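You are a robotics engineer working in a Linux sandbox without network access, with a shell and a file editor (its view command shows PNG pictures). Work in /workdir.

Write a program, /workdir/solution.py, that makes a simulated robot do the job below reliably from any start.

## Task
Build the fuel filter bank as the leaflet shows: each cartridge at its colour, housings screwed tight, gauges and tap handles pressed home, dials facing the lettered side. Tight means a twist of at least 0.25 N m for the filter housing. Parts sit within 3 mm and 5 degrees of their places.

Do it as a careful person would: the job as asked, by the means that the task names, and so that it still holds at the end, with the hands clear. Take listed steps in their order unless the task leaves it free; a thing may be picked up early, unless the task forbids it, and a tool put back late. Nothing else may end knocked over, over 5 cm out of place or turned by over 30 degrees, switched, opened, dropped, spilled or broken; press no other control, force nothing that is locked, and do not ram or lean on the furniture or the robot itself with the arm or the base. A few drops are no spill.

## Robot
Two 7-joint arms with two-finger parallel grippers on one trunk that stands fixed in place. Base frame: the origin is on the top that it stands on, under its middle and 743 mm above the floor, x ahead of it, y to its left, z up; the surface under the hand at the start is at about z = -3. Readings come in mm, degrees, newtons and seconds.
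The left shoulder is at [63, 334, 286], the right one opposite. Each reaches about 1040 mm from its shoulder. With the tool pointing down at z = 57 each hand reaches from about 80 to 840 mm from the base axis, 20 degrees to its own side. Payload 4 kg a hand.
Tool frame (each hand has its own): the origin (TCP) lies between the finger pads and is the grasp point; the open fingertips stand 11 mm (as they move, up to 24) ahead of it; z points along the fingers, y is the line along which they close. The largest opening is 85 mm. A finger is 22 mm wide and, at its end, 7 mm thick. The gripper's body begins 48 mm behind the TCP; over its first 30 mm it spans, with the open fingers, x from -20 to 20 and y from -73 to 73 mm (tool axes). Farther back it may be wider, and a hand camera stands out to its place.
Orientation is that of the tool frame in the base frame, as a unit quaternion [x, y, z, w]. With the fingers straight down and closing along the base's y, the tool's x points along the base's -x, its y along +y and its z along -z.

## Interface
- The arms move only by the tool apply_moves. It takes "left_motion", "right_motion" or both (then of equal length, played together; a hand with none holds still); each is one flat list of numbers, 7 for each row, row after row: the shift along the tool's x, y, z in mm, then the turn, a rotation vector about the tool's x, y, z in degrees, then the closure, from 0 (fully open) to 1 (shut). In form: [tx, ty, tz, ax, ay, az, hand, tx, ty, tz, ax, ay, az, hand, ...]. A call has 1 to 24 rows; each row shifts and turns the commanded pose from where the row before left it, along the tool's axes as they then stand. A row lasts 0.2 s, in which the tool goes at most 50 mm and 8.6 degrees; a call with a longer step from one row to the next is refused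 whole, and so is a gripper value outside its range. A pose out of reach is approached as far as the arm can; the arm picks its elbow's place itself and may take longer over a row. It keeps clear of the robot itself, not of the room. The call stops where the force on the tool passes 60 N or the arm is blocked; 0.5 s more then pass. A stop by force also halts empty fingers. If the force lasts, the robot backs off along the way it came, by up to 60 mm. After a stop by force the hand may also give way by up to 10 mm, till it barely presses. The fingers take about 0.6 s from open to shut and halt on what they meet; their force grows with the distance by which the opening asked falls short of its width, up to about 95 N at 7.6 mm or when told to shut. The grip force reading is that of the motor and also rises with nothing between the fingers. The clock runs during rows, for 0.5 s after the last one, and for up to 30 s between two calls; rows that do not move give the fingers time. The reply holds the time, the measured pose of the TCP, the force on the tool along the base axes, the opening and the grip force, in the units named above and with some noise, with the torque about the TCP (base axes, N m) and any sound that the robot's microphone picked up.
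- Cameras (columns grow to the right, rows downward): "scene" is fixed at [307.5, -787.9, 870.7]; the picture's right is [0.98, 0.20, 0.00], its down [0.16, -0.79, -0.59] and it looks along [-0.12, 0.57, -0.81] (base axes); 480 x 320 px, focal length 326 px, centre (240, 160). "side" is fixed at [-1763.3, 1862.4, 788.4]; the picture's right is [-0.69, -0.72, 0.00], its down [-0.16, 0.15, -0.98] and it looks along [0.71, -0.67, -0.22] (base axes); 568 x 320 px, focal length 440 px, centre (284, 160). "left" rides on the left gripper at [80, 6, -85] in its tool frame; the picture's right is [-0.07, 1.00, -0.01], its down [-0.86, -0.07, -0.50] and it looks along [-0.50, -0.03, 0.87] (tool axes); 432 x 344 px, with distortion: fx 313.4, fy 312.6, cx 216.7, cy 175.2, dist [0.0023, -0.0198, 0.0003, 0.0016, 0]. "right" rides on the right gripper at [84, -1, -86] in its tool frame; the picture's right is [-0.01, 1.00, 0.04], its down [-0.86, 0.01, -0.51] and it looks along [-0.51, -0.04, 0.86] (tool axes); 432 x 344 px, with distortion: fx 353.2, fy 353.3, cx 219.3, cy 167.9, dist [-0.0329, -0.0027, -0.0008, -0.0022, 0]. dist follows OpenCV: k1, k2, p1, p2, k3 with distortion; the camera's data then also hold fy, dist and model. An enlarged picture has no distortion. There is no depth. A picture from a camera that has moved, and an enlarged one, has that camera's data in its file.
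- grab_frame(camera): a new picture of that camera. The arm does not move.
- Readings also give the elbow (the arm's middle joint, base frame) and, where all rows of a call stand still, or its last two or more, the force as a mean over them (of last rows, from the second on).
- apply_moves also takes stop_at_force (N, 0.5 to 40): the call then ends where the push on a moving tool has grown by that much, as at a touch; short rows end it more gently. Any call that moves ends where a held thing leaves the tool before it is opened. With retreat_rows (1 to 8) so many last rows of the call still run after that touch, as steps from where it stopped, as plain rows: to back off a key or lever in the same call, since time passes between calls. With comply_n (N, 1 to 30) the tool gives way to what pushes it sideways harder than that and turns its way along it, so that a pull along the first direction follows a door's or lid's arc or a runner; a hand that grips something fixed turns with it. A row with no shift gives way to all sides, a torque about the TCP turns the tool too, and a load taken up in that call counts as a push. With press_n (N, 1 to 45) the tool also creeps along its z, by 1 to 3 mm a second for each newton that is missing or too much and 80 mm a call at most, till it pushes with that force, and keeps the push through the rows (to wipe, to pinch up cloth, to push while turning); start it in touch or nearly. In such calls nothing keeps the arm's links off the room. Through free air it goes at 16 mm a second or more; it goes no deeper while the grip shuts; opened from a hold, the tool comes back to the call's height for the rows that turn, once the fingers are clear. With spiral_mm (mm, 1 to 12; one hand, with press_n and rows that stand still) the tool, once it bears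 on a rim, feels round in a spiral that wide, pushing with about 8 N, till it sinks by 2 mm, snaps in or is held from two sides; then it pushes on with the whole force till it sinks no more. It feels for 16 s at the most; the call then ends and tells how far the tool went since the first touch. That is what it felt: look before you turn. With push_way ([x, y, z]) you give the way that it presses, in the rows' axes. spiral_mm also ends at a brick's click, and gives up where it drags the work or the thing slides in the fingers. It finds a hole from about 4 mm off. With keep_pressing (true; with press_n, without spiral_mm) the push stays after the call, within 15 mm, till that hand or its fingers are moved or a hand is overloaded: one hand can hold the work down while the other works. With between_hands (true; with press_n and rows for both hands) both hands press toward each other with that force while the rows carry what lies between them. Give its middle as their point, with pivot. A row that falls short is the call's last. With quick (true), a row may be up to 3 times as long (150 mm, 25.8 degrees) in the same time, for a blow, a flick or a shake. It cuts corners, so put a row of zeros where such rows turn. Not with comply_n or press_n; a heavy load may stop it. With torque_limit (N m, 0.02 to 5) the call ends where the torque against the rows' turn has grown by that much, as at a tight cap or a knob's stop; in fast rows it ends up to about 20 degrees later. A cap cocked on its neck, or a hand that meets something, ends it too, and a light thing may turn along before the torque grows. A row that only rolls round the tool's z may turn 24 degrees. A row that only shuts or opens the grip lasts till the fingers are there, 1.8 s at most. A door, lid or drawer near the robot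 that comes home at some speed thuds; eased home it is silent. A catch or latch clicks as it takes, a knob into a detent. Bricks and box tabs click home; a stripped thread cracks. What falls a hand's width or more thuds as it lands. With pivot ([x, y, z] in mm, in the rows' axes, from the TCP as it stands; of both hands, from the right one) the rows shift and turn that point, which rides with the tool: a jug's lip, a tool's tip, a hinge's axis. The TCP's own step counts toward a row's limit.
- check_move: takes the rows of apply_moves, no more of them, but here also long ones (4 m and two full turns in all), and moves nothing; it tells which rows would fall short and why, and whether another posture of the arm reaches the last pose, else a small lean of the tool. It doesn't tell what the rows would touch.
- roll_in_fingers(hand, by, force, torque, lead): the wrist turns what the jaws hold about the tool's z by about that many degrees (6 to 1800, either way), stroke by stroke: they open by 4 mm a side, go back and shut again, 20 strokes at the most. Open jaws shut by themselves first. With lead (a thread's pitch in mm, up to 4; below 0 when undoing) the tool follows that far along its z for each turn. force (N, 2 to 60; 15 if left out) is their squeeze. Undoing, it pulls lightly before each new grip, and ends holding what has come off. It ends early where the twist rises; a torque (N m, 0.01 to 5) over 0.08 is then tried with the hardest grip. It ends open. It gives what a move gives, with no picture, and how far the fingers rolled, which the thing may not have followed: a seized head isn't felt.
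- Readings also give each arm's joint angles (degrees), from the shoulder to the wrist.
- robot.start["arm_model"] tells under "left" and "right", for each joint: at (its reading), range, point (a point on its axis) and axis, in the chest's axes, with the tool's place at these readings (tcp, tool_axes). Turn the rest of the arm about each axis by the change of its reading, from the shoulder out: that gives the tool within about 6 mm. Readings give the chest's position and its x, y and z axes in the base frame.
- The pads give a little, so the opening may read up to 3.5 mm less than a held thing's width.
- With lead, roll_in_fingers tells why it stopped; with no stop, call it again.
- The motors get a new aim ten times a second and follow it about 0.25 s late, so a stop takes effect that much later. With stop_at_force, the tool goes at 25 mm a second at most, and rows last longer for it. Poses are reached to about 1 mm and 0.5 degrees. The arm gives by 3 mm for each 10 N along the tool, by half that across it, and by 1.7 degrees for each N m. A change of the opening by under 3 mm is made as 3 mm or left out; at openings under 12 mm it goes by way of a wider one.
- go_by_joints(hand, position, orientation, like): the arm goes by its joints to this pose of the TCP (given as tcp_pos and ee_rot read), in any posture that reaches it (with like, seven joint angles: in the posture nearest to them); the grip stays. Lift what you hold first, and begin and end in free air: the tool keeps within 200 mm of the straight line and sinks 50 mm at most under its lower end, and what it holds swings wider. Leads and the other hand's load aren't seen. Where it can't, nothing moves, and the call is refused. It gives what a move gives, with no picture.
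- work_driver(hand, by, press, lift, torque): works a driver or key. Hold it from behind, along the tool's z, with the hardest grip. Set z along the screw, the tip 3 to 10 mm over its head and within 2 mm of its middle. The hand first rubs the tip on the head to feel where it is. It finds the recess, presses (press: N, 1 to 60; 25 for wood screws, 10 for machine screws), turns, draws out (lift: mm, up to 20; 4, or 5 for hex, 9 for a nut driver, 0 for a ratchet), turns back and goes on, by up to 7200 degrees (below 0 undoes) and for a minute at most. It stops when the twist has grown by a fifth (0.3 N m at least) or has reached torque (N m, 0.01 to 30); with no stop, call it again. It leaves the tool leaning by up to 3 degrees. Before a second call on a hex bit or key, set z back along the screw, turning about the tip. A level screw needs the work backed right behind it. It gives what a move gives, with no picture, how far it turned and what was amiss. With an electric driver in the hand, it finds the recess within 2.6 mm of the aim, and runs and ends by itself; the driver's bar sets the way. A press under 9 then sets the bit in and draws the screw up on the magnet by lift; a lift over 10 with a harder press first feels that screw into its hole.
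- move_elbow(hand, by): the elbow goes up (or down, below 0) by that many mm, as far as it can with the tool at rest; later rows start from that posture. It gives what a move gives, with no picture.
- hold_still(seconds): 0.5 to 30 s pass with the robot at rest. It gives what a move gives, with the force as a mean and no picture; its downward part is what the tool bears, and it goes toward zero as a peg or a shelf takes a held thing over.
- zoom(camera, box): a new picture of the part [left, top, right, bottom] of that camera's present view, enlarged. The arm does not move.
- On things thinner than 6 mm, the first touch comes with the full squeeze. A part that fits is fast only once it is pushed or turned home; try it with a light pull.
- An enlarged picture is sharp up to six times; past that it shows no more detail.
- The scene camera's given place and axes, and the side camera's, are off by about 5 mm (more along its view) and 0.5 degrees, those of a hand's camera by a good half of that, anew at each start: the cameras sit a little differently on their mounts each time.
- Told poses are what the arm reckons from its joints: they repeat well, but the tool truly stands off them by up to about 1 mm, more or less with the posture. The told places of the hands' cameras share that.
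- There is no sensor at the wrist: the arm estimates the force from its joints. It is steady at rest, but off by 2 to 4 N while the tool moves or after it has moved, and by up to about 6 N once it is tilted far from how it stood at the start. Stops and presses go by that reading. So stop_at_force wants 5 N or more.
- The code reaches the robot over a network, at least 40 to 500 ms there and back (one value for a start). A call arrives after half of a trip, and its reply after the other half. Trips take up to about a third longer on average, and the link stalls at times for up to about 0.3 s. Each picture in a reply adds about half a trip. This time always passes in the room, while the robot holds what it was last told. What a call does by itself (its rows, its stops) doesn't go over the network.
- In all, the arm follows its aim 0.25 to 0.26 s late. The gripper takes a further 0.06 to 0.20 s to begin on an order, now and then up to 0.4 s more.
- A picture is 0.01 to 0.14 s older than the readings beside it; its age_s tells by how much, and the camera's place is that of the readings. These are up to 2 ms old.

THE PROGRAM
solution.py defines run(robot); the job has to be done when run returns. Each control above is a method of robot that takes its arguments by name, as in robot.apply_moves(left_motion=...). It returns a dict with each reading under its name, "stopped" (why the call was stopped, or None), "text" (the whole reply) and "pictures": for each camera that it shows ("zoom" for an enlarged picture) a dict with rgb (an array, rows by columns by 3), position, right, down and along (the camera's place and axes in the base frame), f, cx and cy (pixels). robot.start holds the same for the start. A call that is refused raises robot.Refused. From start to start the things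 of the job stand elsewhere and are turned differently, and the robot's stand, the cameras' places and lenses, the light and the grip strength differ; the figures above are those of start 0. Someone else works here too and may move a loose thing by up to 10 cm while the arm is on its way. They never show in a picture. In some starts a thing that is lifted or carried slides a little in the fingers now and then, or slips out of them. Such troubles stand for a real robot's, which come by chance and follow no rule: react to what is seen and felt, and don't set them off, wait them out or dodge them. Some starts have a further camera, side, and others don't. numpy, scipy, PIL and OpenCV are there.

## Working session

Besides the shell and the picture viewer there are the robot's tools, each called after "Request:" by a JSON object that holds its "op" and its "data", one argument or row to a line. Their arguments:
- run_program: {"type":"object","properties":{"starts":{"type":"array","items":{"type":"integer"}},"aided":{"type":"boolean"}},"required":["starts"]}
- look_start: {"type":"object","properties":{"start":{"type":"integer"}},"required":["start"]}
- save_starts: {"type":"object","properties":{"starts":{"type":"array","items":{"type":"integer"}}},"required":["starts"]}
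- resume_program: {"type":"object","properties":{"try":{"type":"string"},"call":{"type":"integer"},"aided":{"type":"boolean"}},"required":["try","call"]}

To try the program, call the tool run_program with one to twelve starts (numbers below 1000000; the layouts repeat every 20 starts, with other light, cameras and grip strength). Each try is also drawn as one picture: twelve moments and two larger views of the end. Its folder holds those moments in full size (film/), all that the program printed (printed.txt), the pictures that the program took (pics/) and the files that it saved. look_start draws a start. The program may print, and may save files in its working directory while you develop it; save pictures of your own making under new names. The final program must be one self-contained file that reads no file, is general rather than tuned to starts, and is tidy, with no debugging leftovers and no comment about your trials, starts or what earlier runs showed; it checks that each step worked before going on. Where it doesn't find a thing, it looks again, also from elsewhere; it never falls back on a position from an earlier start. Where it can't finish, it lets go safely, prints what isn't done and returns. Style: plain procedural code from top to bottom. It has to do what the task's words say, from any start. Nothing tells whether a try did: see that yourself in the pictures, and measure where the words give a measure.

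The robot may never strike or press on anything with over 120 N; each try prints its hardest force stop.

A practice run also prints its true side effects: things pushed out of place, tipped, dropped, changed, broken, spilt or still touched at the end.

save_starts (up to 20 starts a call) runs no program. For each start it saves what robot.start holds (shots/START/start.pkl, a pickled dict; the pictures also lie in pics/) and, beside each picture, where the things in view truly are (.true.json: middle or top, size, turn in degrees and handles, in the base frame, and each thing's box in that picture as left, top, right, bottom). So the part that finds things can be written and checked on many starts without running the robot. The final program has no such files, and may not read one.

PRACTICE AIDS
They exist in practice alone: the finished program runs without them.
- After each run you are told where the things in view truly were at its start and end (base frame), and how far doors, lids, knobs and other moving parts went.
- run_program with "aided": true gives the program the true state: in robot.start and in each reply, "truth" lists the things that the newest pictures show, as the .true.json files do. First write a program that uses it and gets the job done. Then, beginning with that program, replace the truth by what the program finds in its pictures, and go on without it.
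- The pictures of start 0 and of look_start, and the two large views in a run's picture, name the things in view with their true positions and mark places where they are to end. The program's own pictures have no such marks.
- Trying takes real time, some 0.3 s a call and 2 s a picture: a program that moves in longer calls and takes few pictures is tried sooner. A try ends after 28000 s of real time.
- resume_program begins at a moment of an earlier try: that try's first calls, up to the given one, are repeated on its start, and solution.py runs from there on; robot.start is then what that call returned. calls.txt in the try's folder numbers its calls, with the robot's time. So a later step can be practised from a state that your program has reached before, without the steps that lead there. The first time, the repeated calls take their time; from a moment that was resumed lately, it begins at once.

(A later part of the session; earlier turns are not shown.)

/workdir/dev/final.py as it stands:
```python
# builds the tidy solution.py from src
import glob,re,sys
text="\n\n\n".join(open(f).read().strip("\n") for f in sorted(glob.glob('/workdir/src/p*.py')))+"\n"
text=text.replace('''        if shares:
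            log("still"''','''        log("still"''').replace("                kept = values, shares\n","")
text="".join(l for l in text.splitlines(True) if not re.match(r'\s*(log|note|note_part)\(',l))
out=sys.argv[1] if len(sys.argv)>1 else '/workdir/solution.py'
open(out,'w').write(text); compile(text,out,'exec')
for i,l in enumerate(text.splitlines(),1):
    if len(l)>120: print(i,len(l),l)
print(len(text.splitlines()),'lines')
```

Request:
{"op": "run_program", "data": {
  "starts": [128,148,160,161,163,166,175]
}}

```text
start 128: the program ran to its end; ended at 322 s after 116 calls; force stops 0; side effects: none; picture: runs/049_start128/film.png
truly, at the start (base frame, mm): seal ring middle [178.0, -240.0, 15.0], turned -74.0 degrees; core tube middle [344.0, -198.0, 40.0], turned -48.0 degrees; coarse cartridge middle [154.0, 498.0, 30.0], turned -96.0 degrees; end plug middle [458.0, -442.0, 9.0], turned -36.0 degrees; seal ring middle [200.0, -307.0, 15.0], turned -60.0 degrees; core tube middle [361.0, -259.0, 40.0], turned -143.0 degrees; medium cartridge middle [353.0, 344.0, 30.0], turned 176.0 degrees; end plug middle [283.0, -418.0, 9.0], turned 42.0 degrees; seal ring middle [223.0, -384.0, 15.0], turned -78.0 degrees; core tube middle [402.0, -330.0, 40.0], turned -4.0 degrees; fine cartridge middle [411.0, 218.0, 30.0], turned 94.0 degrees; end plug middle [446.0, -39.0, 9.0], turned -114.0 degrees; filter housing middle [467.0, 454.0, 48.0], turned -82.0 degrees; filter housing middle [489.0, 258.0, 20.0], turned 86.0 degrees; filter housing middle [394.0, 104.0, 20.0], turned 83.0 degrees; pressure gauge middle [513.0, -307.0, 5.0], turned 22.0 degrees
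truly, at the end (base frame, mm): seal ring middle [178.0, -240.0, 15.0], turned -74.0 degrees; core tube middle [344.0, -198.0, 40.0], turned -48.0 degrees; coarse cartridge middle [154.0, 498.0, 30.0], turned -96.0 degrees; end plug middle [458.0, -442.0, 9.0], turned -36.0 degrees; seal ring middle [200.0, -307.0, 15.0], turned -60.0 degrees; core tube middle [361.0, -259.0, 40.0], turned -143.0 degrees; medium cartridge middle [353.0, 344.0, 30.0], turned 176.0 degrees; end plug middle [283.0, -418.0, 9.0], turned 42.0 degrees; seal ring middle [223.0, -384.0, 15.0], turned -78.0 degrees; core tube middle [402.0, -330.0, 40.0], turned -4.0 degrees; fine cartridge middle [411.0, 218.0, 30.0], turned 94.0 degrees; end plug middle [446.0, -39.0, 9.0], turned -114.0 degrees; filter housing middle [467.0, 454.0, 48.0], turned -82.0 degrees; filter housing middle [489.0, 258.0, 20.0], turned 86.0 degrees; filter housing middle [394.0, 104.0, 20.0], turned 83.0 degrees; pressure gauge middle [513.0, -307.0, 5.0], turned 22.0 degrees
Look: OLD 16.6 704 [402. 199.] -93.5
  LOG leaflet 17.7 404 [521.31 -15.5   -4.93] -99.0
  LOG labels ('yellow', 'red', 'blue') 1.2808248078195672
 []

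start 148: the program ran to its end; ended at 236 s after 111 calls; force stops 0; side effects: none; picture: runs/049_start148/film.png
truly, at the start (base frame, mm): seal ring middle [178.0, -240.0, 15.0], turned -74.0 degrees; core tube middle [344.0, -198.0, 40.0], turned -48.0 degrees; coarse cartridge middle [154.0, 498.0, 30.0], turned -96.0 degrees; end plug middle [459.0, -442.0, 9.0], turned -36.0 degrees; seal ring middle [200.0, -307.0, 15.0], turned -60.0 degrees; core tube middle [361.0, -259.0, 40.0], turned -143.0 degrees; medium cartridge middle [353.0, 345.0, 30.0], turned 176.0 degrees; end plug middle [283.0, -418.0, 9.0], turned 42.0 degrees; seal ring middle [223.0, -384.0, 15.0], turned -78.0 degrees; core tube middle [403.0, -330.0, 40.0], turned -4.0 degrees; fine cartridge middle [411.0, 218.0, 30.0], turned 94.0 degrees; end plug middle [446.0, -39.0, 9.0], turned -114.0 degrees; filter housing middle [467.0, 454.0, 48.0], turned -82.0 degrees; filter housing middle [488.0, 259.0, 20.0], turned 87.0 degrees; filter housing middle [394.0, 104.0, 20.0], turned 83.0 degrees; pressure gauge middle [513.0, -307.0, 5.0], turned 22.0 degrees
truly, at the end (base frame, mm): seal ring middle [178.0, -240.0, 15.0], turned -74.0 degrees; core tube middle [344.0, -198.0, 40.0], turned -48.0 degrees; coarse cartridge middle [154.0, 498.0, 30.0], turned -96.0 degrees; end plug middle [459.0, -442.0, 9.0], turned -36.0 degrees; seal ring middle [200.0, -307.0, 15.0], turned -60.0 degrees; core tube middle [361.0, -259.0, 40.0], turned -143.0 degrees; medium cartridge middle [353.0, 345.0, 30.0], turned 176.0 degrees; end plug middle [283.0, -418.0, 9.0], turned 42.0 degrees; seal ring middle [223.0, -384.0, 15.0], turned -78.0 degrees; core tube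 middle [403.0, -330.0, 40.0], turned -4.0 degrees; fine cartridge middle [411.0, 218.0, 30.0], turned 94.0 degrees; end plug middle [446.0, -39.0, 9.0], turned -114.0 degrees; filter housing middle [467.0, 454.0, 48.0], turned -82.0 degrees; filter housing middle [488.0, 259.0, 20.0], turned 87.0 degrees; filter housing middle [394.0, 104.0, 20.0], turned 83.0 degrees; pressure gauge middle [513.0, -307.0, 5.0], turned 22.0 degrees
Look: OLD 16.7 396 [519. -15.] -99.0
  LOG leaflet 18.1 400 [520.93 -13.35  -4.56] -99.5
  LOG labels ('yellow', 'red', 'blue') 1.321434410496762
 []

start 160: the program ran to its end; ended at 304 s after 113 calls; force stops 0; side effects: none; picture: runs/049_start160/film.png
truly, at the start (base frame, mm): seal ring middle [206.0, -330.0, 16.0], turned 70.0 degrees; core tube middle [360.0, -327.0, 39.0], turned -168.0 degrees; coarse cartridge middle [389.0, 304.0, 30.0], turned 51.0 degrees; end plug middle [220.0, -141.0, 10.0], turned -14.0 degrees; seal ring middle [207.0, -399.0, 16.0], turned 102.0 degrees; core tube middle [394.0, -404.0, 39.0], turned 105.0 degrees; medium cartridge middle [301.0, 187.0, 30.0], turned -146.0 degrees; end plug middle [475.0, -514.0, 10.0], turned 169.0 degrees; seal ring middle [202.0, -475.0, 16.0], turned 94.0 degrees; core tube middle [371.0, -479.0, 39.0], turned -7.0 degrees; fine cartridge middle [429.0, 238.0, 30.0], turned 20.0 degrees; end plug middle [360.0, -161.0, 10.0], turned -41.0 degrees; filter housing middle [308.0, 428.0, 47.0], turned -115.0 degrees; filter housing middle [556.0, 261.0, 21.0], turned 138.0 degrees; filter housing middle [410.0, 153.0, 21.0], turned -70.0 degrees; pressure gauge middle [305.0, -328.0, 16.0], turned 2.0 degrees
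truly, at the end (base frame, mm): seal ring middle [206.0, -330.0, 16.0], turned 70.0 degrees; core tube middle [360.0, -327.0, 39.0], turned -168.0 degrees; coarse cartridge middle [389.0, 304.0, 30.0], turned 51.0 degrees; end plug middle [220.0, -141.0, 10.0], turned -14.0 degrees; seal ring middle [207.0, -399.0, 16.0], turned 102.0 degrees; core tube middle [394.0, -404.0, 39.0], turned 105.0 degrees; medium cartridge middle [301.0, 187.0, 30.0], turned -146.0 degrees; end plug middle [475.0, -514.0, 10.0], turned 169.0 degrees; seal ring middle [202.0, -475.0, 16.0], turned 94.0 degrees; core tube middle [371.0, -479.0, 39.0], turned -7.0 degrees; fine cartridge middle [429.0, 238.0, 30.0], turned 20.0 degrees; end plug middle [360.0, -161.0, 10.0], turned -41.0 degrees; filter housing middle [308.0, 428.0, 47.0], turned -115.0 degrees; filter housing middle [556.0, 261.0, 21.0], turned 138.0 degrees; filter housing middle [410.0, 153.0, 21.0], turned -70.0 degrees; pressure gauge middle [305.0, -328.0, 16.0], turned 2.0 degrees
Look: OLD 15.1 392 [527. -54.] -84.0
  LOG leaflet 15.5 392 [527.43 -54.31  -2.22] -84.0
  LOG labels ('yellow', 'red', 'blue') 0.8097020038805511
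 []

start 161: the program ran to its end; ended at 501 s after 217 calls; force stops 0; side effects: none; picture: runs/049_start161/film.png
truly, at the start (base frame, mm): seal ring middle [242.0, -397.0, 13.0], turned 76.0 degrees; core tube middle [443.0, -434.0, 37.0], turned 154.0 degrees; coarse cartridge middle [329.0, 93.0, 28.0], turned 85.0 degrees; end plug middle [334.0, -298.0, 7.0], turned 51.0 degrees; seal ring middle [230.0, -468.0, 13.0], turned 68.0 degrees; core tube middle [414.0, -506.0, 37.0], turned -110.0 degrees; medium cartridge middle [441.0, 55.0, 28.0], turned -146.0 degrees; end plug middle [429.0, -295.0, 7.0], turned 63.0 degrees; seal ring middle [221.0, -542.0, 13.0], turned 91.0 degrees; core tube middle [378.0, -584.0, 37.0], turned -15.0 degrees; fine cartridge middle [304.0, 251.0, 28.0], turned 145.0 degrees; end plug middle [160.0, -309.0, 7.0], turned -164.0 degrees; filter housing middle [433.0, 386.0, 18.0], turned 169.0 degrees; filter housing middle [513.0, 198.0, 18.0], turned -37.0 degrees; filter housing middle [440.0, -44.0, 18.0], turned 85.0 degrees; pressure gauge middle [461.0, -479.0, 8.0], turned -22.0 degrees
truly, at the end (base frame, mm): seal ring middle [242.0, -397.0, 13.0], turned 76.0 degrees; core tube middle [443.0, -434.0, 37.0], turned 154.0 degrees; coarse cartridge middle [329.0, 93.0, 28.0], turned 85.0 degrees; end plug middle [334.0, -298.0, 7.0], turned 51.0 degrees; seal ring middle [230.0, -468.0, 13.0], turned 68.0 degrees; core tube middle [414.0, -506.0, 37.0], turned -110.0 degrees; medium cartridge middle [441.0, 55.0, 28.0], turned -146.0 degrees; end plug middle [429.0, -295.0, 7.0], turned 63.0 degrees; seal ring middle [221.0, -542.0, 13.0], turned 91.0 degrees; core tube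 middle [378.0, -584.0, 37.0], turned -15.0 degrees; fine cartridge middle [304.0, 251.0, 28.0], turned 145.0 degrees; end plug middle [160.0, -309.0, 7.0], turned -164.0 degrees; filter housing middle [433.0, 386.0, 18.0], turned 169.0 degrees; filter housing middle [513.0, 198.0, 18.0], turned -37.0 degrees; filter housing middle [440.0, -44.0, 18.0], turned 85.0 degrees; pressure gauge middle [461.0, -479.0, 8.0], turned -22.0 degrees
Look: OLD 16.9 404 [ 536. -224.] -89.0
  LOG leaflet 18.4 408 [ 535.85 -222.2    -6.21] -89.0
  LOG labels ('yellow', 'red', 'blue') 1.228437720850894
 []

start 163: the program ran to its end; ended at 247 s after 112 calls; force stops 0; side effects: none; picture: runs/049_start163/film.png
truly, at the start (base frame, mm): core tube middle [399.0, -303.0, 34.0], turned 139.0 degrees; coarse cartridge middle [390.0, 392.0, 25.0], turned 29.0 degrees; seal ring middle [252.0, -391.0, 11.0], turned -57.0 degrees; core tube middle [407.0, -348.0, 34.0], turned -94.0 degrees; medium cartridge middle [173.0, 311.0, 25.0], turned -95.0 degrees; end plug middle [398.0, -76.0, 5.0], turned 147.0 degrees; core tube middle [428.0, -450.0, 34.0], turned -172.0 degrees; fine cartridge middle [208.0, 201.0, 25.0], turned -21.0 degrees; filter housing middle [276.0, 453.0, 16.0], turned -6.0 degrees; filter housing middle [406.0, 310.0, 16.0], turned -25.0 degrees; filter housing middle [474.0, 167.0, 16.0], turned 101.0 degrees; pressure gauge middle [337.0, -394.0, 11.0], turned 176.0 degrees; red tap handle middle [172.0, 392.0, 0.0], turned 10.0 degrees; pressure gauge middle [304.0, -530.0, 2.0], turned 91.0 degrees; green tap handle middle [264.0, 189.0, 0.0], turned 86.0 degrees; filter leaflet middle [624.0, -156.0, 119.0], turned -81.0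 degrees
truly, at the end (base frame, mm): seal ring middle [236.0, -324.0, 11.0], turned -81.0 degrees; core tube middle [399.0, -303.0, 34.0], turned 139.0 degrees; coarse cartridge middle [390.0, 392.0, 25.0], turned 29.0 degrees; end plug middle [132.0, -145.0, 5.0], turned 83.0 degrees; seal ring middle [252.0, -391.0, 11.0], turned -57.0 degrees; core tube middle [407.0, -348.0, 34.0], turned -94.0 degrees; medium cartridge middle [173.0, 311.0, 25.0], turned -95.0 degrees; end plug middle [398.0, -76.0, 5.0], turned 147.0 degrees; core tube middle [428.0, -450.0, 34.0], turned -172.0 degrees; fine cartridge middle [208.0, 201.0, 25.0], turned -21.0 degrees; end plug middle [225.0, -241.0, 5.0], turned -130.0 degrees; filter housing middle [276.0, 453.0, 16.0], turned -6.0 degrees; filter housing middle [406.0, 310.0, 16.0], turned -25.0 degrees; filter housing middle [474.0, 167.0, 16.0], turned 101.0 degrees; pressure gauge middle [337.0, -394.0, 11.0], turned 176.0 degrees; red tap handle middle [172.0, 392.0, 0.0], turned 10.0 degrees
Look: OLD 15.8 404 [ 536. -169.] -81.5
  LOG leaflet 17.9 404 [ 535.76 -168.59   -7.42] -81.5
  LOG labels ('yellow', 'red', 'blue') 1.407116745396664
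 []

start 166: the program ran to its end; ended at 265 s after 104 calls; force stops 0; side effects: none; picture: runs/049_start166/film.png
truly, at the start (base frame, mm): seal ring middle [108.0, -58.0, 15.0], turned -49.0 degrees; core tube middle [273.0, 59.0, 39.0], turned -115.0 degrees; coarse cartridge middle [288.0, 812.0, 29.0], turned -143.0 degrees; end plug middle [521.0, 21.0, 8.0], turned -64.0 degrees; seal ring middle [145.0, -114.0, 15.0], turned -73.0 degrees; core tube middle [283.0, -18.0, 39.0], turned -109.0 degrees; medium cartridge middle [360.0, 671.0, 29.0], turned -12.0 degrees; end plug middle [471.0, 146.0, 8.0], turned 103.0 degrees; seal ring middle [185.0, -182.0, 15.0], turned -68.0 degrees; core tube middle [330.0, -75.0, 39.0], turned -146.0 degrees; fine cartridge middle [405.0, 575.0, 29.0], turned 65.0 degrees; end plug middle [439.0, -191.0, 8.0], turned -123.0 degrees; filter housing middle [525.0, 752.0, 20.0], turned -136.0 degrees; filter housing middle [504.0, 623.0, 20.0], turned -164.0 degrees; filter housing middle [494.0, 521.0, 20.0], turned -7.0 degrees; pressure gauge middle [207.0, -3.0, 15.0], turned -55.0 degrees
truly, at the end (base frame, mm): seal ring middle [108.0, -58.0, 15.0], turned -49.0 degrees; core tube middle [273.0, 59.0, 39.0], turned -115.0 degrees; coarse cartridge middle [288.0, 812.0, 29.0], turned -143.0 degrees; end plug middle [521.0, 21.0, 8.0], turned -64.0 degrees; seal ring middle [145.0, -114.0, 15.0], turned -73.0 degrees; core tube middle [283.0, -18.0, 39.0], turned -109.0 degrees; medium cartridge middle [360.0, 671.0, 29.0], turned -12.0 degrees; end plug middle [471.0, 146.0, 8.0], turned 103.0 degrees; seal ring middle [185.0, -182.0, 15.0], turned -68.0 degrees; core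 tube middle [330.0, -75.0, 39.0], turned -146.0 degrees; fine cartridge middle [405.0, 575.0, 29.0], turned 65.0 degrees; end plug middle [439.0, -191.0, 8.0], turned -123.0 degrees; filter housing middle [525.0, 752.0, 20.0], turned -136.0 degrees; filter housing middle [504.0, 623.0, 20.0], turned -164.0 degrees; filter housing middle [494.0, 521.0, 20.0], turned -7.0 degrees; pressure gauge middle [207.0, -3.0, 15.0], turned -55.0 degrees
Look: OLD 17.4 428 [555. 323.] -93.5
  LOG leaflet 18.3 428 [555.16 323.14  -4.5 ] -93.5
  LOG labels ('blue', 'red', 'yellow') 0.0
  LOG labels ('yellow', 'red', 'blue') 1.2891228364643301
 []

start 175: the program ran to its end; ended at 311 s after 111 calls; force stops 0; side effects: none; picture: runs/049_start175/film.png
truly, at the start (base frame, mm): seal ring middle [233.0, -377.0, 16.0], turned 103.0 degrees; core tube middle [440.0, -327.0, 41.0], turned -21.0 degrees; coarse cartridge middle [305.0, 131.0, 31.0], turned 57.0 degrees; end plug middle [354.0, -549.0, 19.0], turned -177.0 degrees; seal ring middle [252.0, -455.0, 16.0], turned -63.0 degrees; core tube middle [446.0, -382.0, 41.0], turned -92.0 degrees; medium cartridge middle [410.0, 211.0, 31.0], turned 178.0 degrees; end plug middle [208.0, -353.0, 19.0], turned 97.0 degrees; seal ring middle [272.0, -527.0, 16.0], turned 99.0 degrees; core tube middle [461.0, -482.0, 41.0], turned -92.0 degrees; fine cartridge middle [284.0, 208.0, 31.0], turned 72.0 degrees; end plug middle [513.0, -378.0, 9.0], turned 34.0 degrees; filter housing middle [467.0, 371.0, 21.0], turned -115.0 degrees; filter housing middle [590.0, 249.0, 21.0], turned 155.0 degrees; filter housing middle [411.0, 84.0, 21.0], turned -131.0 degrees; pressure gauge middle [481.0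, -284.0, 5.0], turned 60.0 degrees
truly, at the end (base frame, mm): seal ring middle [233.0, -377.0, 16.0], turned 103.0 degrees; core tube middle [440.0, -327.0, 41.0], turned -21.0 degrees; coarse cartridge middle [305.0, 131.0, 31.0], turned 57.0 degrees; end plug middle [354.0, -549.0, 19.0], turned -177.0 degrees; seal ring middle [252.0, -455.0, 16.0], turned -63.0 degrees; core tube middle [446.0, -382.0, 41.0], turned -92.0 degrees; medium cartridge middle [410.0, 211.0, 31.0], turned 178.0 degrees; end plug middle [208.0, -353.0, 19.0], turned 97.0 degrees; seal ring middle [272.0, -527.0, 16.0], turned 99.0 degrees; core tube middle [461.0, -482.0, 41.0], turned -92.0 degrees; fine cartridge middle [284.0, 208.0, 31.0], turned 72.0 degrees; end plug middle [513.0, -378.0, 9.0], turned 34.0 degrees; filter housing middle [467.0, 371.0, 21.0], turned -115.0 degrees; filter housing middle [590.0, 249.0, 21.0], turned 155.0 degrees; filter housing middle [411.0, 84.0, 21.0], turned -131.0 degrees; pressure gauge middle [481.0, -284.0, 5.0], turned 60.0 degrees
Look: OLD 16.4 452 [510. -85.] -88.0
  LOG leaflet 18.5 452 [510.15 -85.19  -4.77] -88.0
  LOG labels ('yellow', 'red', 'blue') 1.4601120677747224
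 []
```

```bash
cd /workdir && python3 dev/final.py && wc solution.py && ls src dev
```

```text
2242 lines
  2242  13574 106563 solution.py
dev:
banks.pkl
base0.py
dbg.py
e1.py
e10.py
e11.py
e12.py
e2.py
e3.py
e4.py
e5.py
e6.py
e7.py
e8.py
e9.py
env.py
fake.py
final.py
full.sh
kin0.py
lens0.pkl
lg.sh
log.py
mk.sh
mont.py
raw.py
rect.py
seed0.py
sub.py
t_bank.py
t_col.py
t_dialup.py
t_find.py
t_flip.py
t_hand.py
t_leaf.py
t_leaf2.py
t_man.py
t_mc.py
t_near.py
t_parts.py
t_rests.py
t_ring.py
t_ring2.py
t_ring3.py
t_ring4.py
t_stuck.py
t_stuck2.py
t_tray.py
t_tube.py
tf.sh

src:
p0_geom.py
p1_shapes.py
p2_fit.py
p3_move.py
p4a_scan.py
p4b_find.py
p4c_survey.py
p5_plan.py
p6_hand.py
p7_job.py
```

```bash
cd /workdir && cp solution.py /tmp/solution_050.py && sed -n 1,420p solution.py
```

```text
"""Builds the fuel filter bank: seal rings, core tubes, cartridges, end plugs, housings, tap handles, gauges.

Lengths are in mm, angles in degrees, poses are 4 x 4 matrices in the base frame.
"""
import contextlib
import functools
import itertools

import cv2
import numpy as np
from scipy.spatial.transform import Rotation

HANDS = ("left", "right")
OTHER = {"left": "right", "right": "left"}
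UP = np.array([0.0, 0.0, 1.0])

# What is known about the robot and the bench; run() fills it.
W = {}


# ---------------------------------------------------------------- poses

def shift(x=0.0, y=0.0, z=0.0):
    pose = np.eye(4)
    pose[:3, 3] = x, y, z
    return pose


def turn(x=0.0, y=0.0, z=0.0):
    """The pose that turns by a rotation vector."""
    pose = np.eye(4)
    pose[:3, :3] = cv2.Rodrigues(np.radians([float(x), float(y), float(z)]))[0]
    return pose


def magnify(scale):
    return np.diag([scale, scale, scale, 1.0])


def turn_of(pose):
    """The rotation vector of a pose."""
    return np.degrees(Rotation.from_matrix(pose[:3, :3]).as_rotvec())


def inv(pose):
    return np.linalg.inv(pose)


def apply(pose, points):
    return np.asarray(points, float) @ pose[:3, :3].T + pose[:3, 3]


def norm(vectors):
    return np.linalg.norm(vectors, axis=-1)


def unit(vectors):
    return vectors / np.maximum(norm(vectors), 1e-9)[..., None]


def heading(vector):
    return np.degrees(np.arctan2(vector[1], vector[0]))


def frame(origin, z, x):
    """The pose at origin with this z axis and its x axis as near to x as can be."""
    z = unit(np.asarray(z, float))
    y = unit(np.cross(z, x))
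    pose = shift(*origin)
    pose[:3, :3] = np.column_stack([np.cross(y, z), y, z])
    return pose


def six(values):
    return shift(*values[:3]) @ turn(*values[3:6])


def nudge(pose, values, about):
    """The pose, shifted and turned about a point by six values in the outer frame's axes."""
    return shift(*about) @ six(values) @ shift(*-np.asarray(about)) @ pose


def apart(a, b):
    """By how many mm or degrees two poses differ, whichever is more."""
    return max(norm(a[:3, 3] - b[:3, 3]), norm(turn_of(inv(a) @ b)))


def blend(a, b, share):
    pose = a @ turn(*turn_of(inv(a) @ b) * share)
    pose[:3, 3] += (b[:3, 3] - a[:3, 3]) * share
    return pose


# ---------------------------------------------------------------- solids
# A shape is a list of convex solids. Each has corners, which give its outline in a picture,
# and a box or cylinder round them, which serves for distances and for what it hides.

def block(centre, half, pose=np.eye(4)):
    corners = np.array(list(itertools.product((-1, 1), repeat=3))) * half
    return {"pose": pose @ shift(*centre), "half": np.array(half, float), "round": False, "corners": corners}


def lathe(profile, pose=np.eye(4)):
    """A turned solid from (z, radius) pairs; a single pair makes a flat rim."""
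    z, r = np.array(profile, float).T
    middle = (z.min() + z.max()) / 2
    a = np.radians(np.arange(0, 360, 7.5))
    corners = np.vstack([np.column_stack([q * np.cos(a), q * np.sin(a), 0 * a + h - middle]) for h, q in zip(z, r)])
    return {"pose": pose @ shift(z=middle), "half": np.array([r.max(), r.max(), z.max() - middle]),
            "round": True, "corners": corners}


def rod(radius, low, high, pose=np.eye(4)):
    return lathe([(low, radius), (high, radius)], pose)


def placed(shape, pose):
    return [dict(solid, pose=pose @ solid["pose"]) for solid in shape]


def scaled(shape, scale):
    return [dict(solid, pose=shift(*solid["pose"][:3, 3] * (scale - 1)) @ solid["pose"],
                 half=solid["half"] * scale, corners=solid["corners"] * scale) for solid in shape]


def corners_of(shape):
    return np.vstack([apply(solid["pose"], solid["corners"]) for solid in shape])


def distance(solid, points):
    """Signed distance of points from a solid."""
    local = (points - solid["pose"][:3, 3]) @ solid["pose"][:3, :3]
    over = np.abs(local) - solid["half"]
    if solid["round"]:
        over = np.stack([norm(local[..., :2]) - solid["half"][0], over[..., 2]], -1)
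    return norm(np.maximum(over, 0)) + np.minimum(over.max(-1), 0)


def hides(solid, points, eye, margin=0.0):
    """Whether the solid stands between each point and the eye."""
    start = (points - solid["pose"][:3, 3]) @ solid["pose"][:3, :3]
    way = (eye - points) @ solid["pose"][:3, :3] + 1e-9
    half = solid["half"] + margin
    low, high = np.sort([(-half - start) / way, (half - start) / way], axis=0)
    if solid["round"]:
        a, b = (way[:, :2] ** 2).sum(1), (way[:, :2] * start[:, :2]).sum(1)
        root = np.sqrt(np.maximum(b * b - a * ((start[:, :2] ** 2).sum(1) - half[0] ** 2), 0))
        low[:, 0], high[:, 0] = (-b - root) / a, (-b + root) / a
    return np.minimum(high.min(1), 1) > np.maximum(low.max(1), 0.002)


# ---------------------------------------------------------------- the things of the job, at scale 1
# A part's frame has its origin under its foot and z up, as it sits on the bank. The bank's frame lies in the
# middle of its top face, with x from IN to OUT and y away from the lettered side.

def rounded_bar(centre, half, radius):
    bar = block(centre, half)
    ways = unit(np.array([w for w in itertools.product((0, 1, 2), repeat=3) if max(w) == 2], float))
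    bar["corners"] = np.vstack([(bar["half"] - radius + radius * ways) * side for side in np.sign(bar["corners"])])
    return bar


SHAPES = {
    "ring": [rod(24.5, 0, 3.6), lathe([(3.6, 19.85)])],
    "tube": [lathe([(0, 7.9), (0.8, 8.5), (64.7, 8.5), (65.5, 7.9)]), lathe([(65.5, 6.05)]), lathe([(0, 6.05)])],
    "cartridge": [rod(16.35, 0, 65.5), lathe([(65.5, 8.9)]), lathe([(0, 8.9)])],
    "plug": [lathe([(0, 4.4), (2, 5.8), (11.2, 5.8)]), rod(15.3, 11.2, 14.9),
             lathe([(14.9, 7), (24.3, 7), (25.3, 6)])],
    "housing": [rod(24, 0, 16.2), rod(23.3, 16.2, 78.5), rod(24, 78.5, 91),
                lathe([(91, 23.3), (94.5, 23.3), (97.4, 22.1), (98.6, 19.2)])],
    "handle": [block((0, 0, 6.65), (7.5, 7.5, 6.65)), rounded_bar((0, 0, 19.1), (21.25, 7.25, 6), 3.45),
               block((0, 0, 0), (4.8, 4.8, 0))],
    "gauge": [lathe([(0, 3.35), (2.05, 4.6), (13.7, 4.6)]), rod(7.9, 13.7, 23.3),
              lathe([(-9.1, 18.3), (-8.7, 19.45), (8.1, 19.45), (8.7, 18.85)], shift(z=41.7) @ turn(x=90))],
}

STATIONS = [shift(76.35 * i) for i in (-1, 0, 1)]
TAPS = [shift(133.2 * i, -24.2) for i in (-1, 1)]
SOCKETS = [shift(133.2 * i, 24.2) for i in (-1, 1)]
BANK_HEIGHT, BOSS_HEIGHT, TAP_HEIGHT, SOCKET_HEIGHT = 33.6, 14.1, 10.3, 14.9

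BANK_PLATES = [block((0, 0, -31.5), (163.4, 54, 2.1)), block((0, 0, -0.5), (152.3, 43.5, 0.5))]
FITTINGS = (BANK_PLATES[:1]
            + [lathe([(BOSS_HEIGHT, 5.65), (31.6, 5.65), (33, 3.95)], at) for at in STATIONS]
            + [rod(9.75, 0, SOCKET_HEIGHT, at) for at in SOCKETS]
            + [rod(9.9, 0, TAP_HEIGHT, at) for at in TAPS]
            + [block((0, 0, 16.55), (2.9, 2.9, 6.25), at) for at in TAPS])
BANK_EDGES = (FITTINGS + BANK_PLATES[1:]
              + [lathe([rim], at) for at in STATIONS for rim in ((BOSS_HEIGHT, 17.95), (33, 3.95))])
BANK = ([block((0, 0, -15), (152.3, 43.5, 15))] + FITTINGS + [rod(7, -176, 176, shift(z=-15) @ turn(y=90))]
        + [rod(19.2, 0, BOSS_HEIGHT, at) for at in STATIONS])

# The tray's frame lies in the middle of its top, with the ring rails toward -y.
TRAY_HEIGHT, RAIL_HEIGHT = 8.8, 7.9
TRAY = ([block((0, 0, -TRAY_HEIGHT / 2), (106.5, 116, TRAY_HEIGHT / 2))]
        + [rod(9.7, 0, 14.6, shift(70.7 * i, -26.2)) for i in (-1, 0, 1)]
        + [rod(9.5, 0, 16.6, shift(37.8 * i, 32.2)) for i in (-1, 1)]
        + [rod(5.7, 0, 17, shift(70.7 * i, 93.7)) for i in (-1, 0, 1)]
        + [block((70.7 * i + 11.5 * j, -85.7, RAIL_HEIGHT / 2), (2.6, 29.6, RAIL_HEIGHT / 2))
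           for i in (-1, 0, 1) for j in (-1, 1)])

# The leaflet's frame lies on the bench under the middle of its lower edge, and it leans back toward +y.
LEAFLET_WIDTH = 390.0
LEAFLET = [block((0, 141, -10), (199, 141, 10), turn(x=60)), block((0, 110, 50), (199, 50, 50))]

# The robot's fixed parts: the foot, bracket and pole of its head, and the columns of the arms.
SHOULDERS = {"left": np.array([60.0, 330.0, 286.0]), "right": np.array([60.0, -330.0, 286.0])}
STAND = ([rod(57, -10, 90), block((-10, 0, 105), (100, 37, 27)),
          rod(27, 0, 1100, frame((3, 0, 105), (-0.22, -0.02, 1), (1, 0, 0)))]
         + [rod(57, -10, 335, shift(*at[:2])) for at in SHOULDERS.values()]
         + [block((*at[:2], -4), (54, 54, 8)) for at in SHOULDERS.values()])


# ---------------------------------------------------------------- the hand, in the tool's frame

FULL_OPENING = 85.2


def tip_reach(width):
    """How far the fingertips stand ahead of the TCP: the fingers swing forward as they shut."""
    return np.sqrt(57.15 ** 2 - (width / 2 - 5.5) ** 2) - 32.5


def hand_shape(width):
    tip, gap = tip_reach(width), width / 2
    shape = [rod(38, -310, -100), block((0, 0, -75), (20, 42, 27)), block((-45, 0, -102), (12, 18, 19)),
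             block((65, 0, -112), (32, 8, 16)), block((86, 0, -97), (18, 20, 19)), block((55, 0, -155), (26, 47, 14))]
    for side in (-1, 1):
        shape += [block((0, side * (gap + 3.4), tip - 20), (11, 3.4, 18)),
                  block((0, side * (gap + 3.4), tip - 2), (8.5, 3.4, 2)),
                  block((0, side * (gap + 10), tip - 23), (8, 3.4, 16.5)),
                  block((0, side * (gap + 16), tip - 50), (19.5, 16, 12)),
                  block((0, side * (gap / 5 + 45), tip - 82), (14, 20, 22))]
    return shape


def pad_edges():
    """The outlines of the fully open pads, and the seams between their rubber and metal."""
    a = np.radians(np.arange(0, 91, 15))
    face = [(side * x, z) for side in (-1, 1)
            for x, z in [(10.9, -25.7), *zip(6.3 + 4.6 * np.cos(a), 6.4 + 4.6 * np.sin(a))]]
    edges = []
    for side in (-1, 1):
        for corners in ([(x, side * y, z) for x, z in face for y in (42.6, 49.26)],
                        [(10.9, side * 44.18, z) for z in (-24.7, 7)]):
            edges.append(dict(block((0, 0, 0), (0, 0, 0)), corners=np.array(corners)))
    return edges


def skin(shape):
    """Points spread over the surface of a shape."""
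    points = []
    for solid in shape:
        half = solid["half"]
        mesh = np.array(list(itertools.product(
            *[np.linspace(-1, 1, 2 + int(2 * h / np.clip(half.min() + 4, 8, 20))) for h in half])))
        mesh = mesh[np.abs(mesh).max(1) == 1]
        if solid["round"]:
            mesh[:, :2] = unit(mesh[:, :2]) * np.abs(mesh[:, :2]).max(1)[:, None]
        points.append(apply(solid["pose"], mesh * half))
    return np.vstack(points)


@functools.cache
def hand_skin(width):
    return skin(hand_shape(width))


def clearance(points, solids, limit):
    """The least distance between the points and the solids, counted up to limit."""
    if not solids:
        return limit
    poses, halves = np.array([s["pose"] for s in solids]), np.array([s["half"] for s in solids])
    extents = (np.abs(poses[:, :3, :3]) * halves[:, None]).sum(2)
    gaps = np.maximum(points.min(0) - poses[:, :3, 3], poses[:, :3, 3] - points.max(0)) - extents
    return min([limit] + [distance(solids[i], points).min() for i in np.flatnonzero(gaps.max(1) < limit)])


def shape_of(part, pose=None):
    return placed(W["shapes"][part["kind"]], part["pose"] if pose is None else pose)


def obstacles(but=None):
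    """All that stands on the bench, except one part and what the hands hold."""
    parts = [p for p in W["parts"] if p is not but and all(p is not held for held in W["held"].values())]
    return STAND + W["fixtures"] + W["tray"] + [solid for part in parts for solid in shape_of(part)]


# ---------------------------------------------------------------- fitting shapes to pictures

def make_view(hand, picture):
    """A picture without distortion, with its camera's told pose and its edges."""
    rgb = np.ascontiguousarray(picture["rgb"], np.uint8)
    f, cx, cy = picture["f"], picture["cx"] - 0.5, picture["cy"] - 0.5
    if "dist" in picture:
        lens = np.array([[f, 0, cx], [0, picture.get("fy", f), cy], [0, 0, 1]])
        plain = np.array([[f, 0, cx], [0, f, cy], [0, 0, 1]])
        maps = cv2.initUndistortRectifyMap(lens, np.array(picture["dist"], float), None, plain,
                                           rgb.shape[1::-1], cv2.CV_32FC1)
        rgb = cv2.remap(rgb, *maps, cv2.INTER_CUBIC, borderMode=cv2.BORDER_REPLICATE)
    tone = cv2.GaussianBlur(20 * np.sqrt(rgb.astype(np.float32) + 10), (0, 0), 0.9)
    return {"hand": hand, "rgb": rgb, "f": f, "centre": np.array([cx, cy]), "size": np.array(rgb.shape[1::-1]),
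            "told": frame(picture["position"], picture["along"], picture["right"]),
            "slopes": [cv2.Sobel(tone, cv2.CV_32F, *d) / 8 for d in ((1, 0), (0, 1))]}


def eye_of(view):
    return view["told"] @ W["lens_error"][view["hand"]]


def pixels(view, local):
    """Pixels of points given in the camera's frame."""
    return view["centre"] + view["f"] * local[..., :2] / np.maximum(local[..., 2:], 1)


def project(view, points):
    return pixels(view, apply(inv(eye_of(view)), points))


def in_picture(view, uv, border=2):
    return ((uv > border) & (uv < view["size"] - 1 - border)).all(-1)


def sample(image, uv):
    return cv2.remap(image, uv.astype(np.float32), None, cv2.INTER_LINEAR, borderMode=cv2.BORDER_REPLICATE)


def outline(shape, pose, view, screens):
    """Visible points along the outlines of a shape's solids, in the shape's frame, and their normals in the picture.

    The pose and the screens (solids that may hide the shape) are given in the camera's frame.
    """
    points, normals, owners = [], [], []
    for index, solid in enumerate(shape):
        corners = apply(solid["pose"], solid["corners"])
        local = apply(pose, corners)
        if local[:, 2].min() < 20:
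            continue
        uv = pixels(view, local)
        first = cv2.convexHull(uv.astype(np.float32), returnPoints=False)[:, 0]
        second = np.roll(first, -1)
        sides = uv[second] - uv[first]
        run_up = np.r_[0, np.cumsum(norm(sides))]
        along = np.arange(1.0, run_up[-1], np.clip(run_up[-1] / 120, 2, 8))
        side = np.searchsorted(run_up, along) - 1
        share = (along - run_up[side]) / norm(sides)[side]
        a, b = first[side], second[side]
        share = share * local[a, 2] / (share * local[a, 2] + (1 - share) * local[b, 2])
        points.append(corners[a] + share[:, None] * (corners[b] - corners[a]))
        normals.append(unit(sides[side])[:, ::-1] * (1, -1))
        owners.append(np.full(len(side), index))
    if not points:
        return np.zeros((0, 3)), np.zeros((0, 2))
    points, normals, owners = np.vstack(points), np.vstack(normals), np.concatenate(owners)
    keep = in_picture(view, pixels(view, apply(pose, points)))
    points, normals, owners = points[keep], normals[keep], owners[keep]
    keep, eye, local = np.ones(len(points), bool), inv(pose)[:3, 3], apply(pose, points)
    for index, solid in enumerate(shape):
        if solid["half"].min() > 0:
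            keep &= (owners == index) | ~hides(solid, points, eye)
    for solid in screens:
        keep &= ~hides(solid, local, np.zeros(3))
    return points[keep], normals[keep]


def edge_strength(view, uv, normals):
    """How strong an edge across each normal is at the pixels uv (points x trials x 2)."""
    dx, dy = (sample(slope, uv) for slope in view["slopes"])
    nx, ny = normals.astype(np.float32).T[:, :, None, None]
    return np.maximum(norm(dx * nx + dy * ny) - norm(dx * ny - dy * nx), 0) * in_picture(view, uv, 0)


def nearest_edges(view, uv, normals, reach):
    """For each outline point, the distance along its normal to the likeliest edge, and a weight from 0 to 1."""
    steps = np.arange(-reach - 1, reach + 1.1, 1.0)
    strength = edge_strength(view, uv[:, None] + normals[:, None] * steps[:, None], normals)
    before, here, after = strength[:, :-2], strength[:, 1:-1], strength[:, 2:]
    weight = (here >= before) * (here > after) * here ** 2 / (here ** 2 + 2.5 ** 2)
    best = np.arange(len(uv)), np.argmax(weight * here ** 0.25 * np.exp(-(steps[1:-1] / reach) ** 2), 1)
    bend = np.minimum(before[best] - 2 * here[best] + after[best], -1e-6)
    return steps[1:-1][best[1]] + np.clip((before[best] - after[best]) / (2 * bend), -0.5, 0.5), weight[best]


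def fit(terms, spread, reaches, guess=None):
    """Finds the parameters that lay outlines on the edges of pictures.

    A term is (shape, view, where, screens); where(parameters) gives the shape's pose in that camera's frame.
    spread is how far each parameter is expected to lie from zero, reaches are the search widths in pixels.
    Returns the parameters and, for each term, the share of its outline that lies on an edge.
    """
    spread = np.asarray(spread, float)
    values = np.zeros(len(spread)) if guess is None else np.array(guess, float)
    for reach in reaches:
        slopes, misses, weights, shares = [], [], [], []
        for shape, view, where, screens in terms:
            pose = where(values)
            points, normals = outline(shape, pose, view, screens)
            if len(points) < 8:
                shares.append(0.0)
                continue
            uv = pixels(view, apply(pose, points))
            miss, weight = nearest_edges(view, uv, normals, reach)
            moved = [pixels(view, apply(where(values + step), points)) - uv for step in np.diag(spread) * 1e-3]
            slopes.append((np.array(moved) * normals).sum(-1).T * 1e3)
            misses.append(miss)
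            weights.append(weight)
            shares.append(float(np.mean((weight > 0.25) & (np.abs(miss) < 1.5))))
        if not slopes:
            break
        slope, miss, weight = np.vstack(slopes), np.concatenate(misses), np.concatenate(weights)
        change = np.zeros(len(spread))
        for _ in range(6):
            trust = 0.2 * weight / (1 + ((miss - slope @ change) / (0.25 * reach)) ** 2)
            change = np.linalg.solve((slope.T * trust) @ slope + np.eye(len(spread)),
                                     (slope.T * trust) @ miss - values / spread)
        values = values + change * spread
    return values, shares


# ---------------------------------------------------------------- the arms' geometry
```

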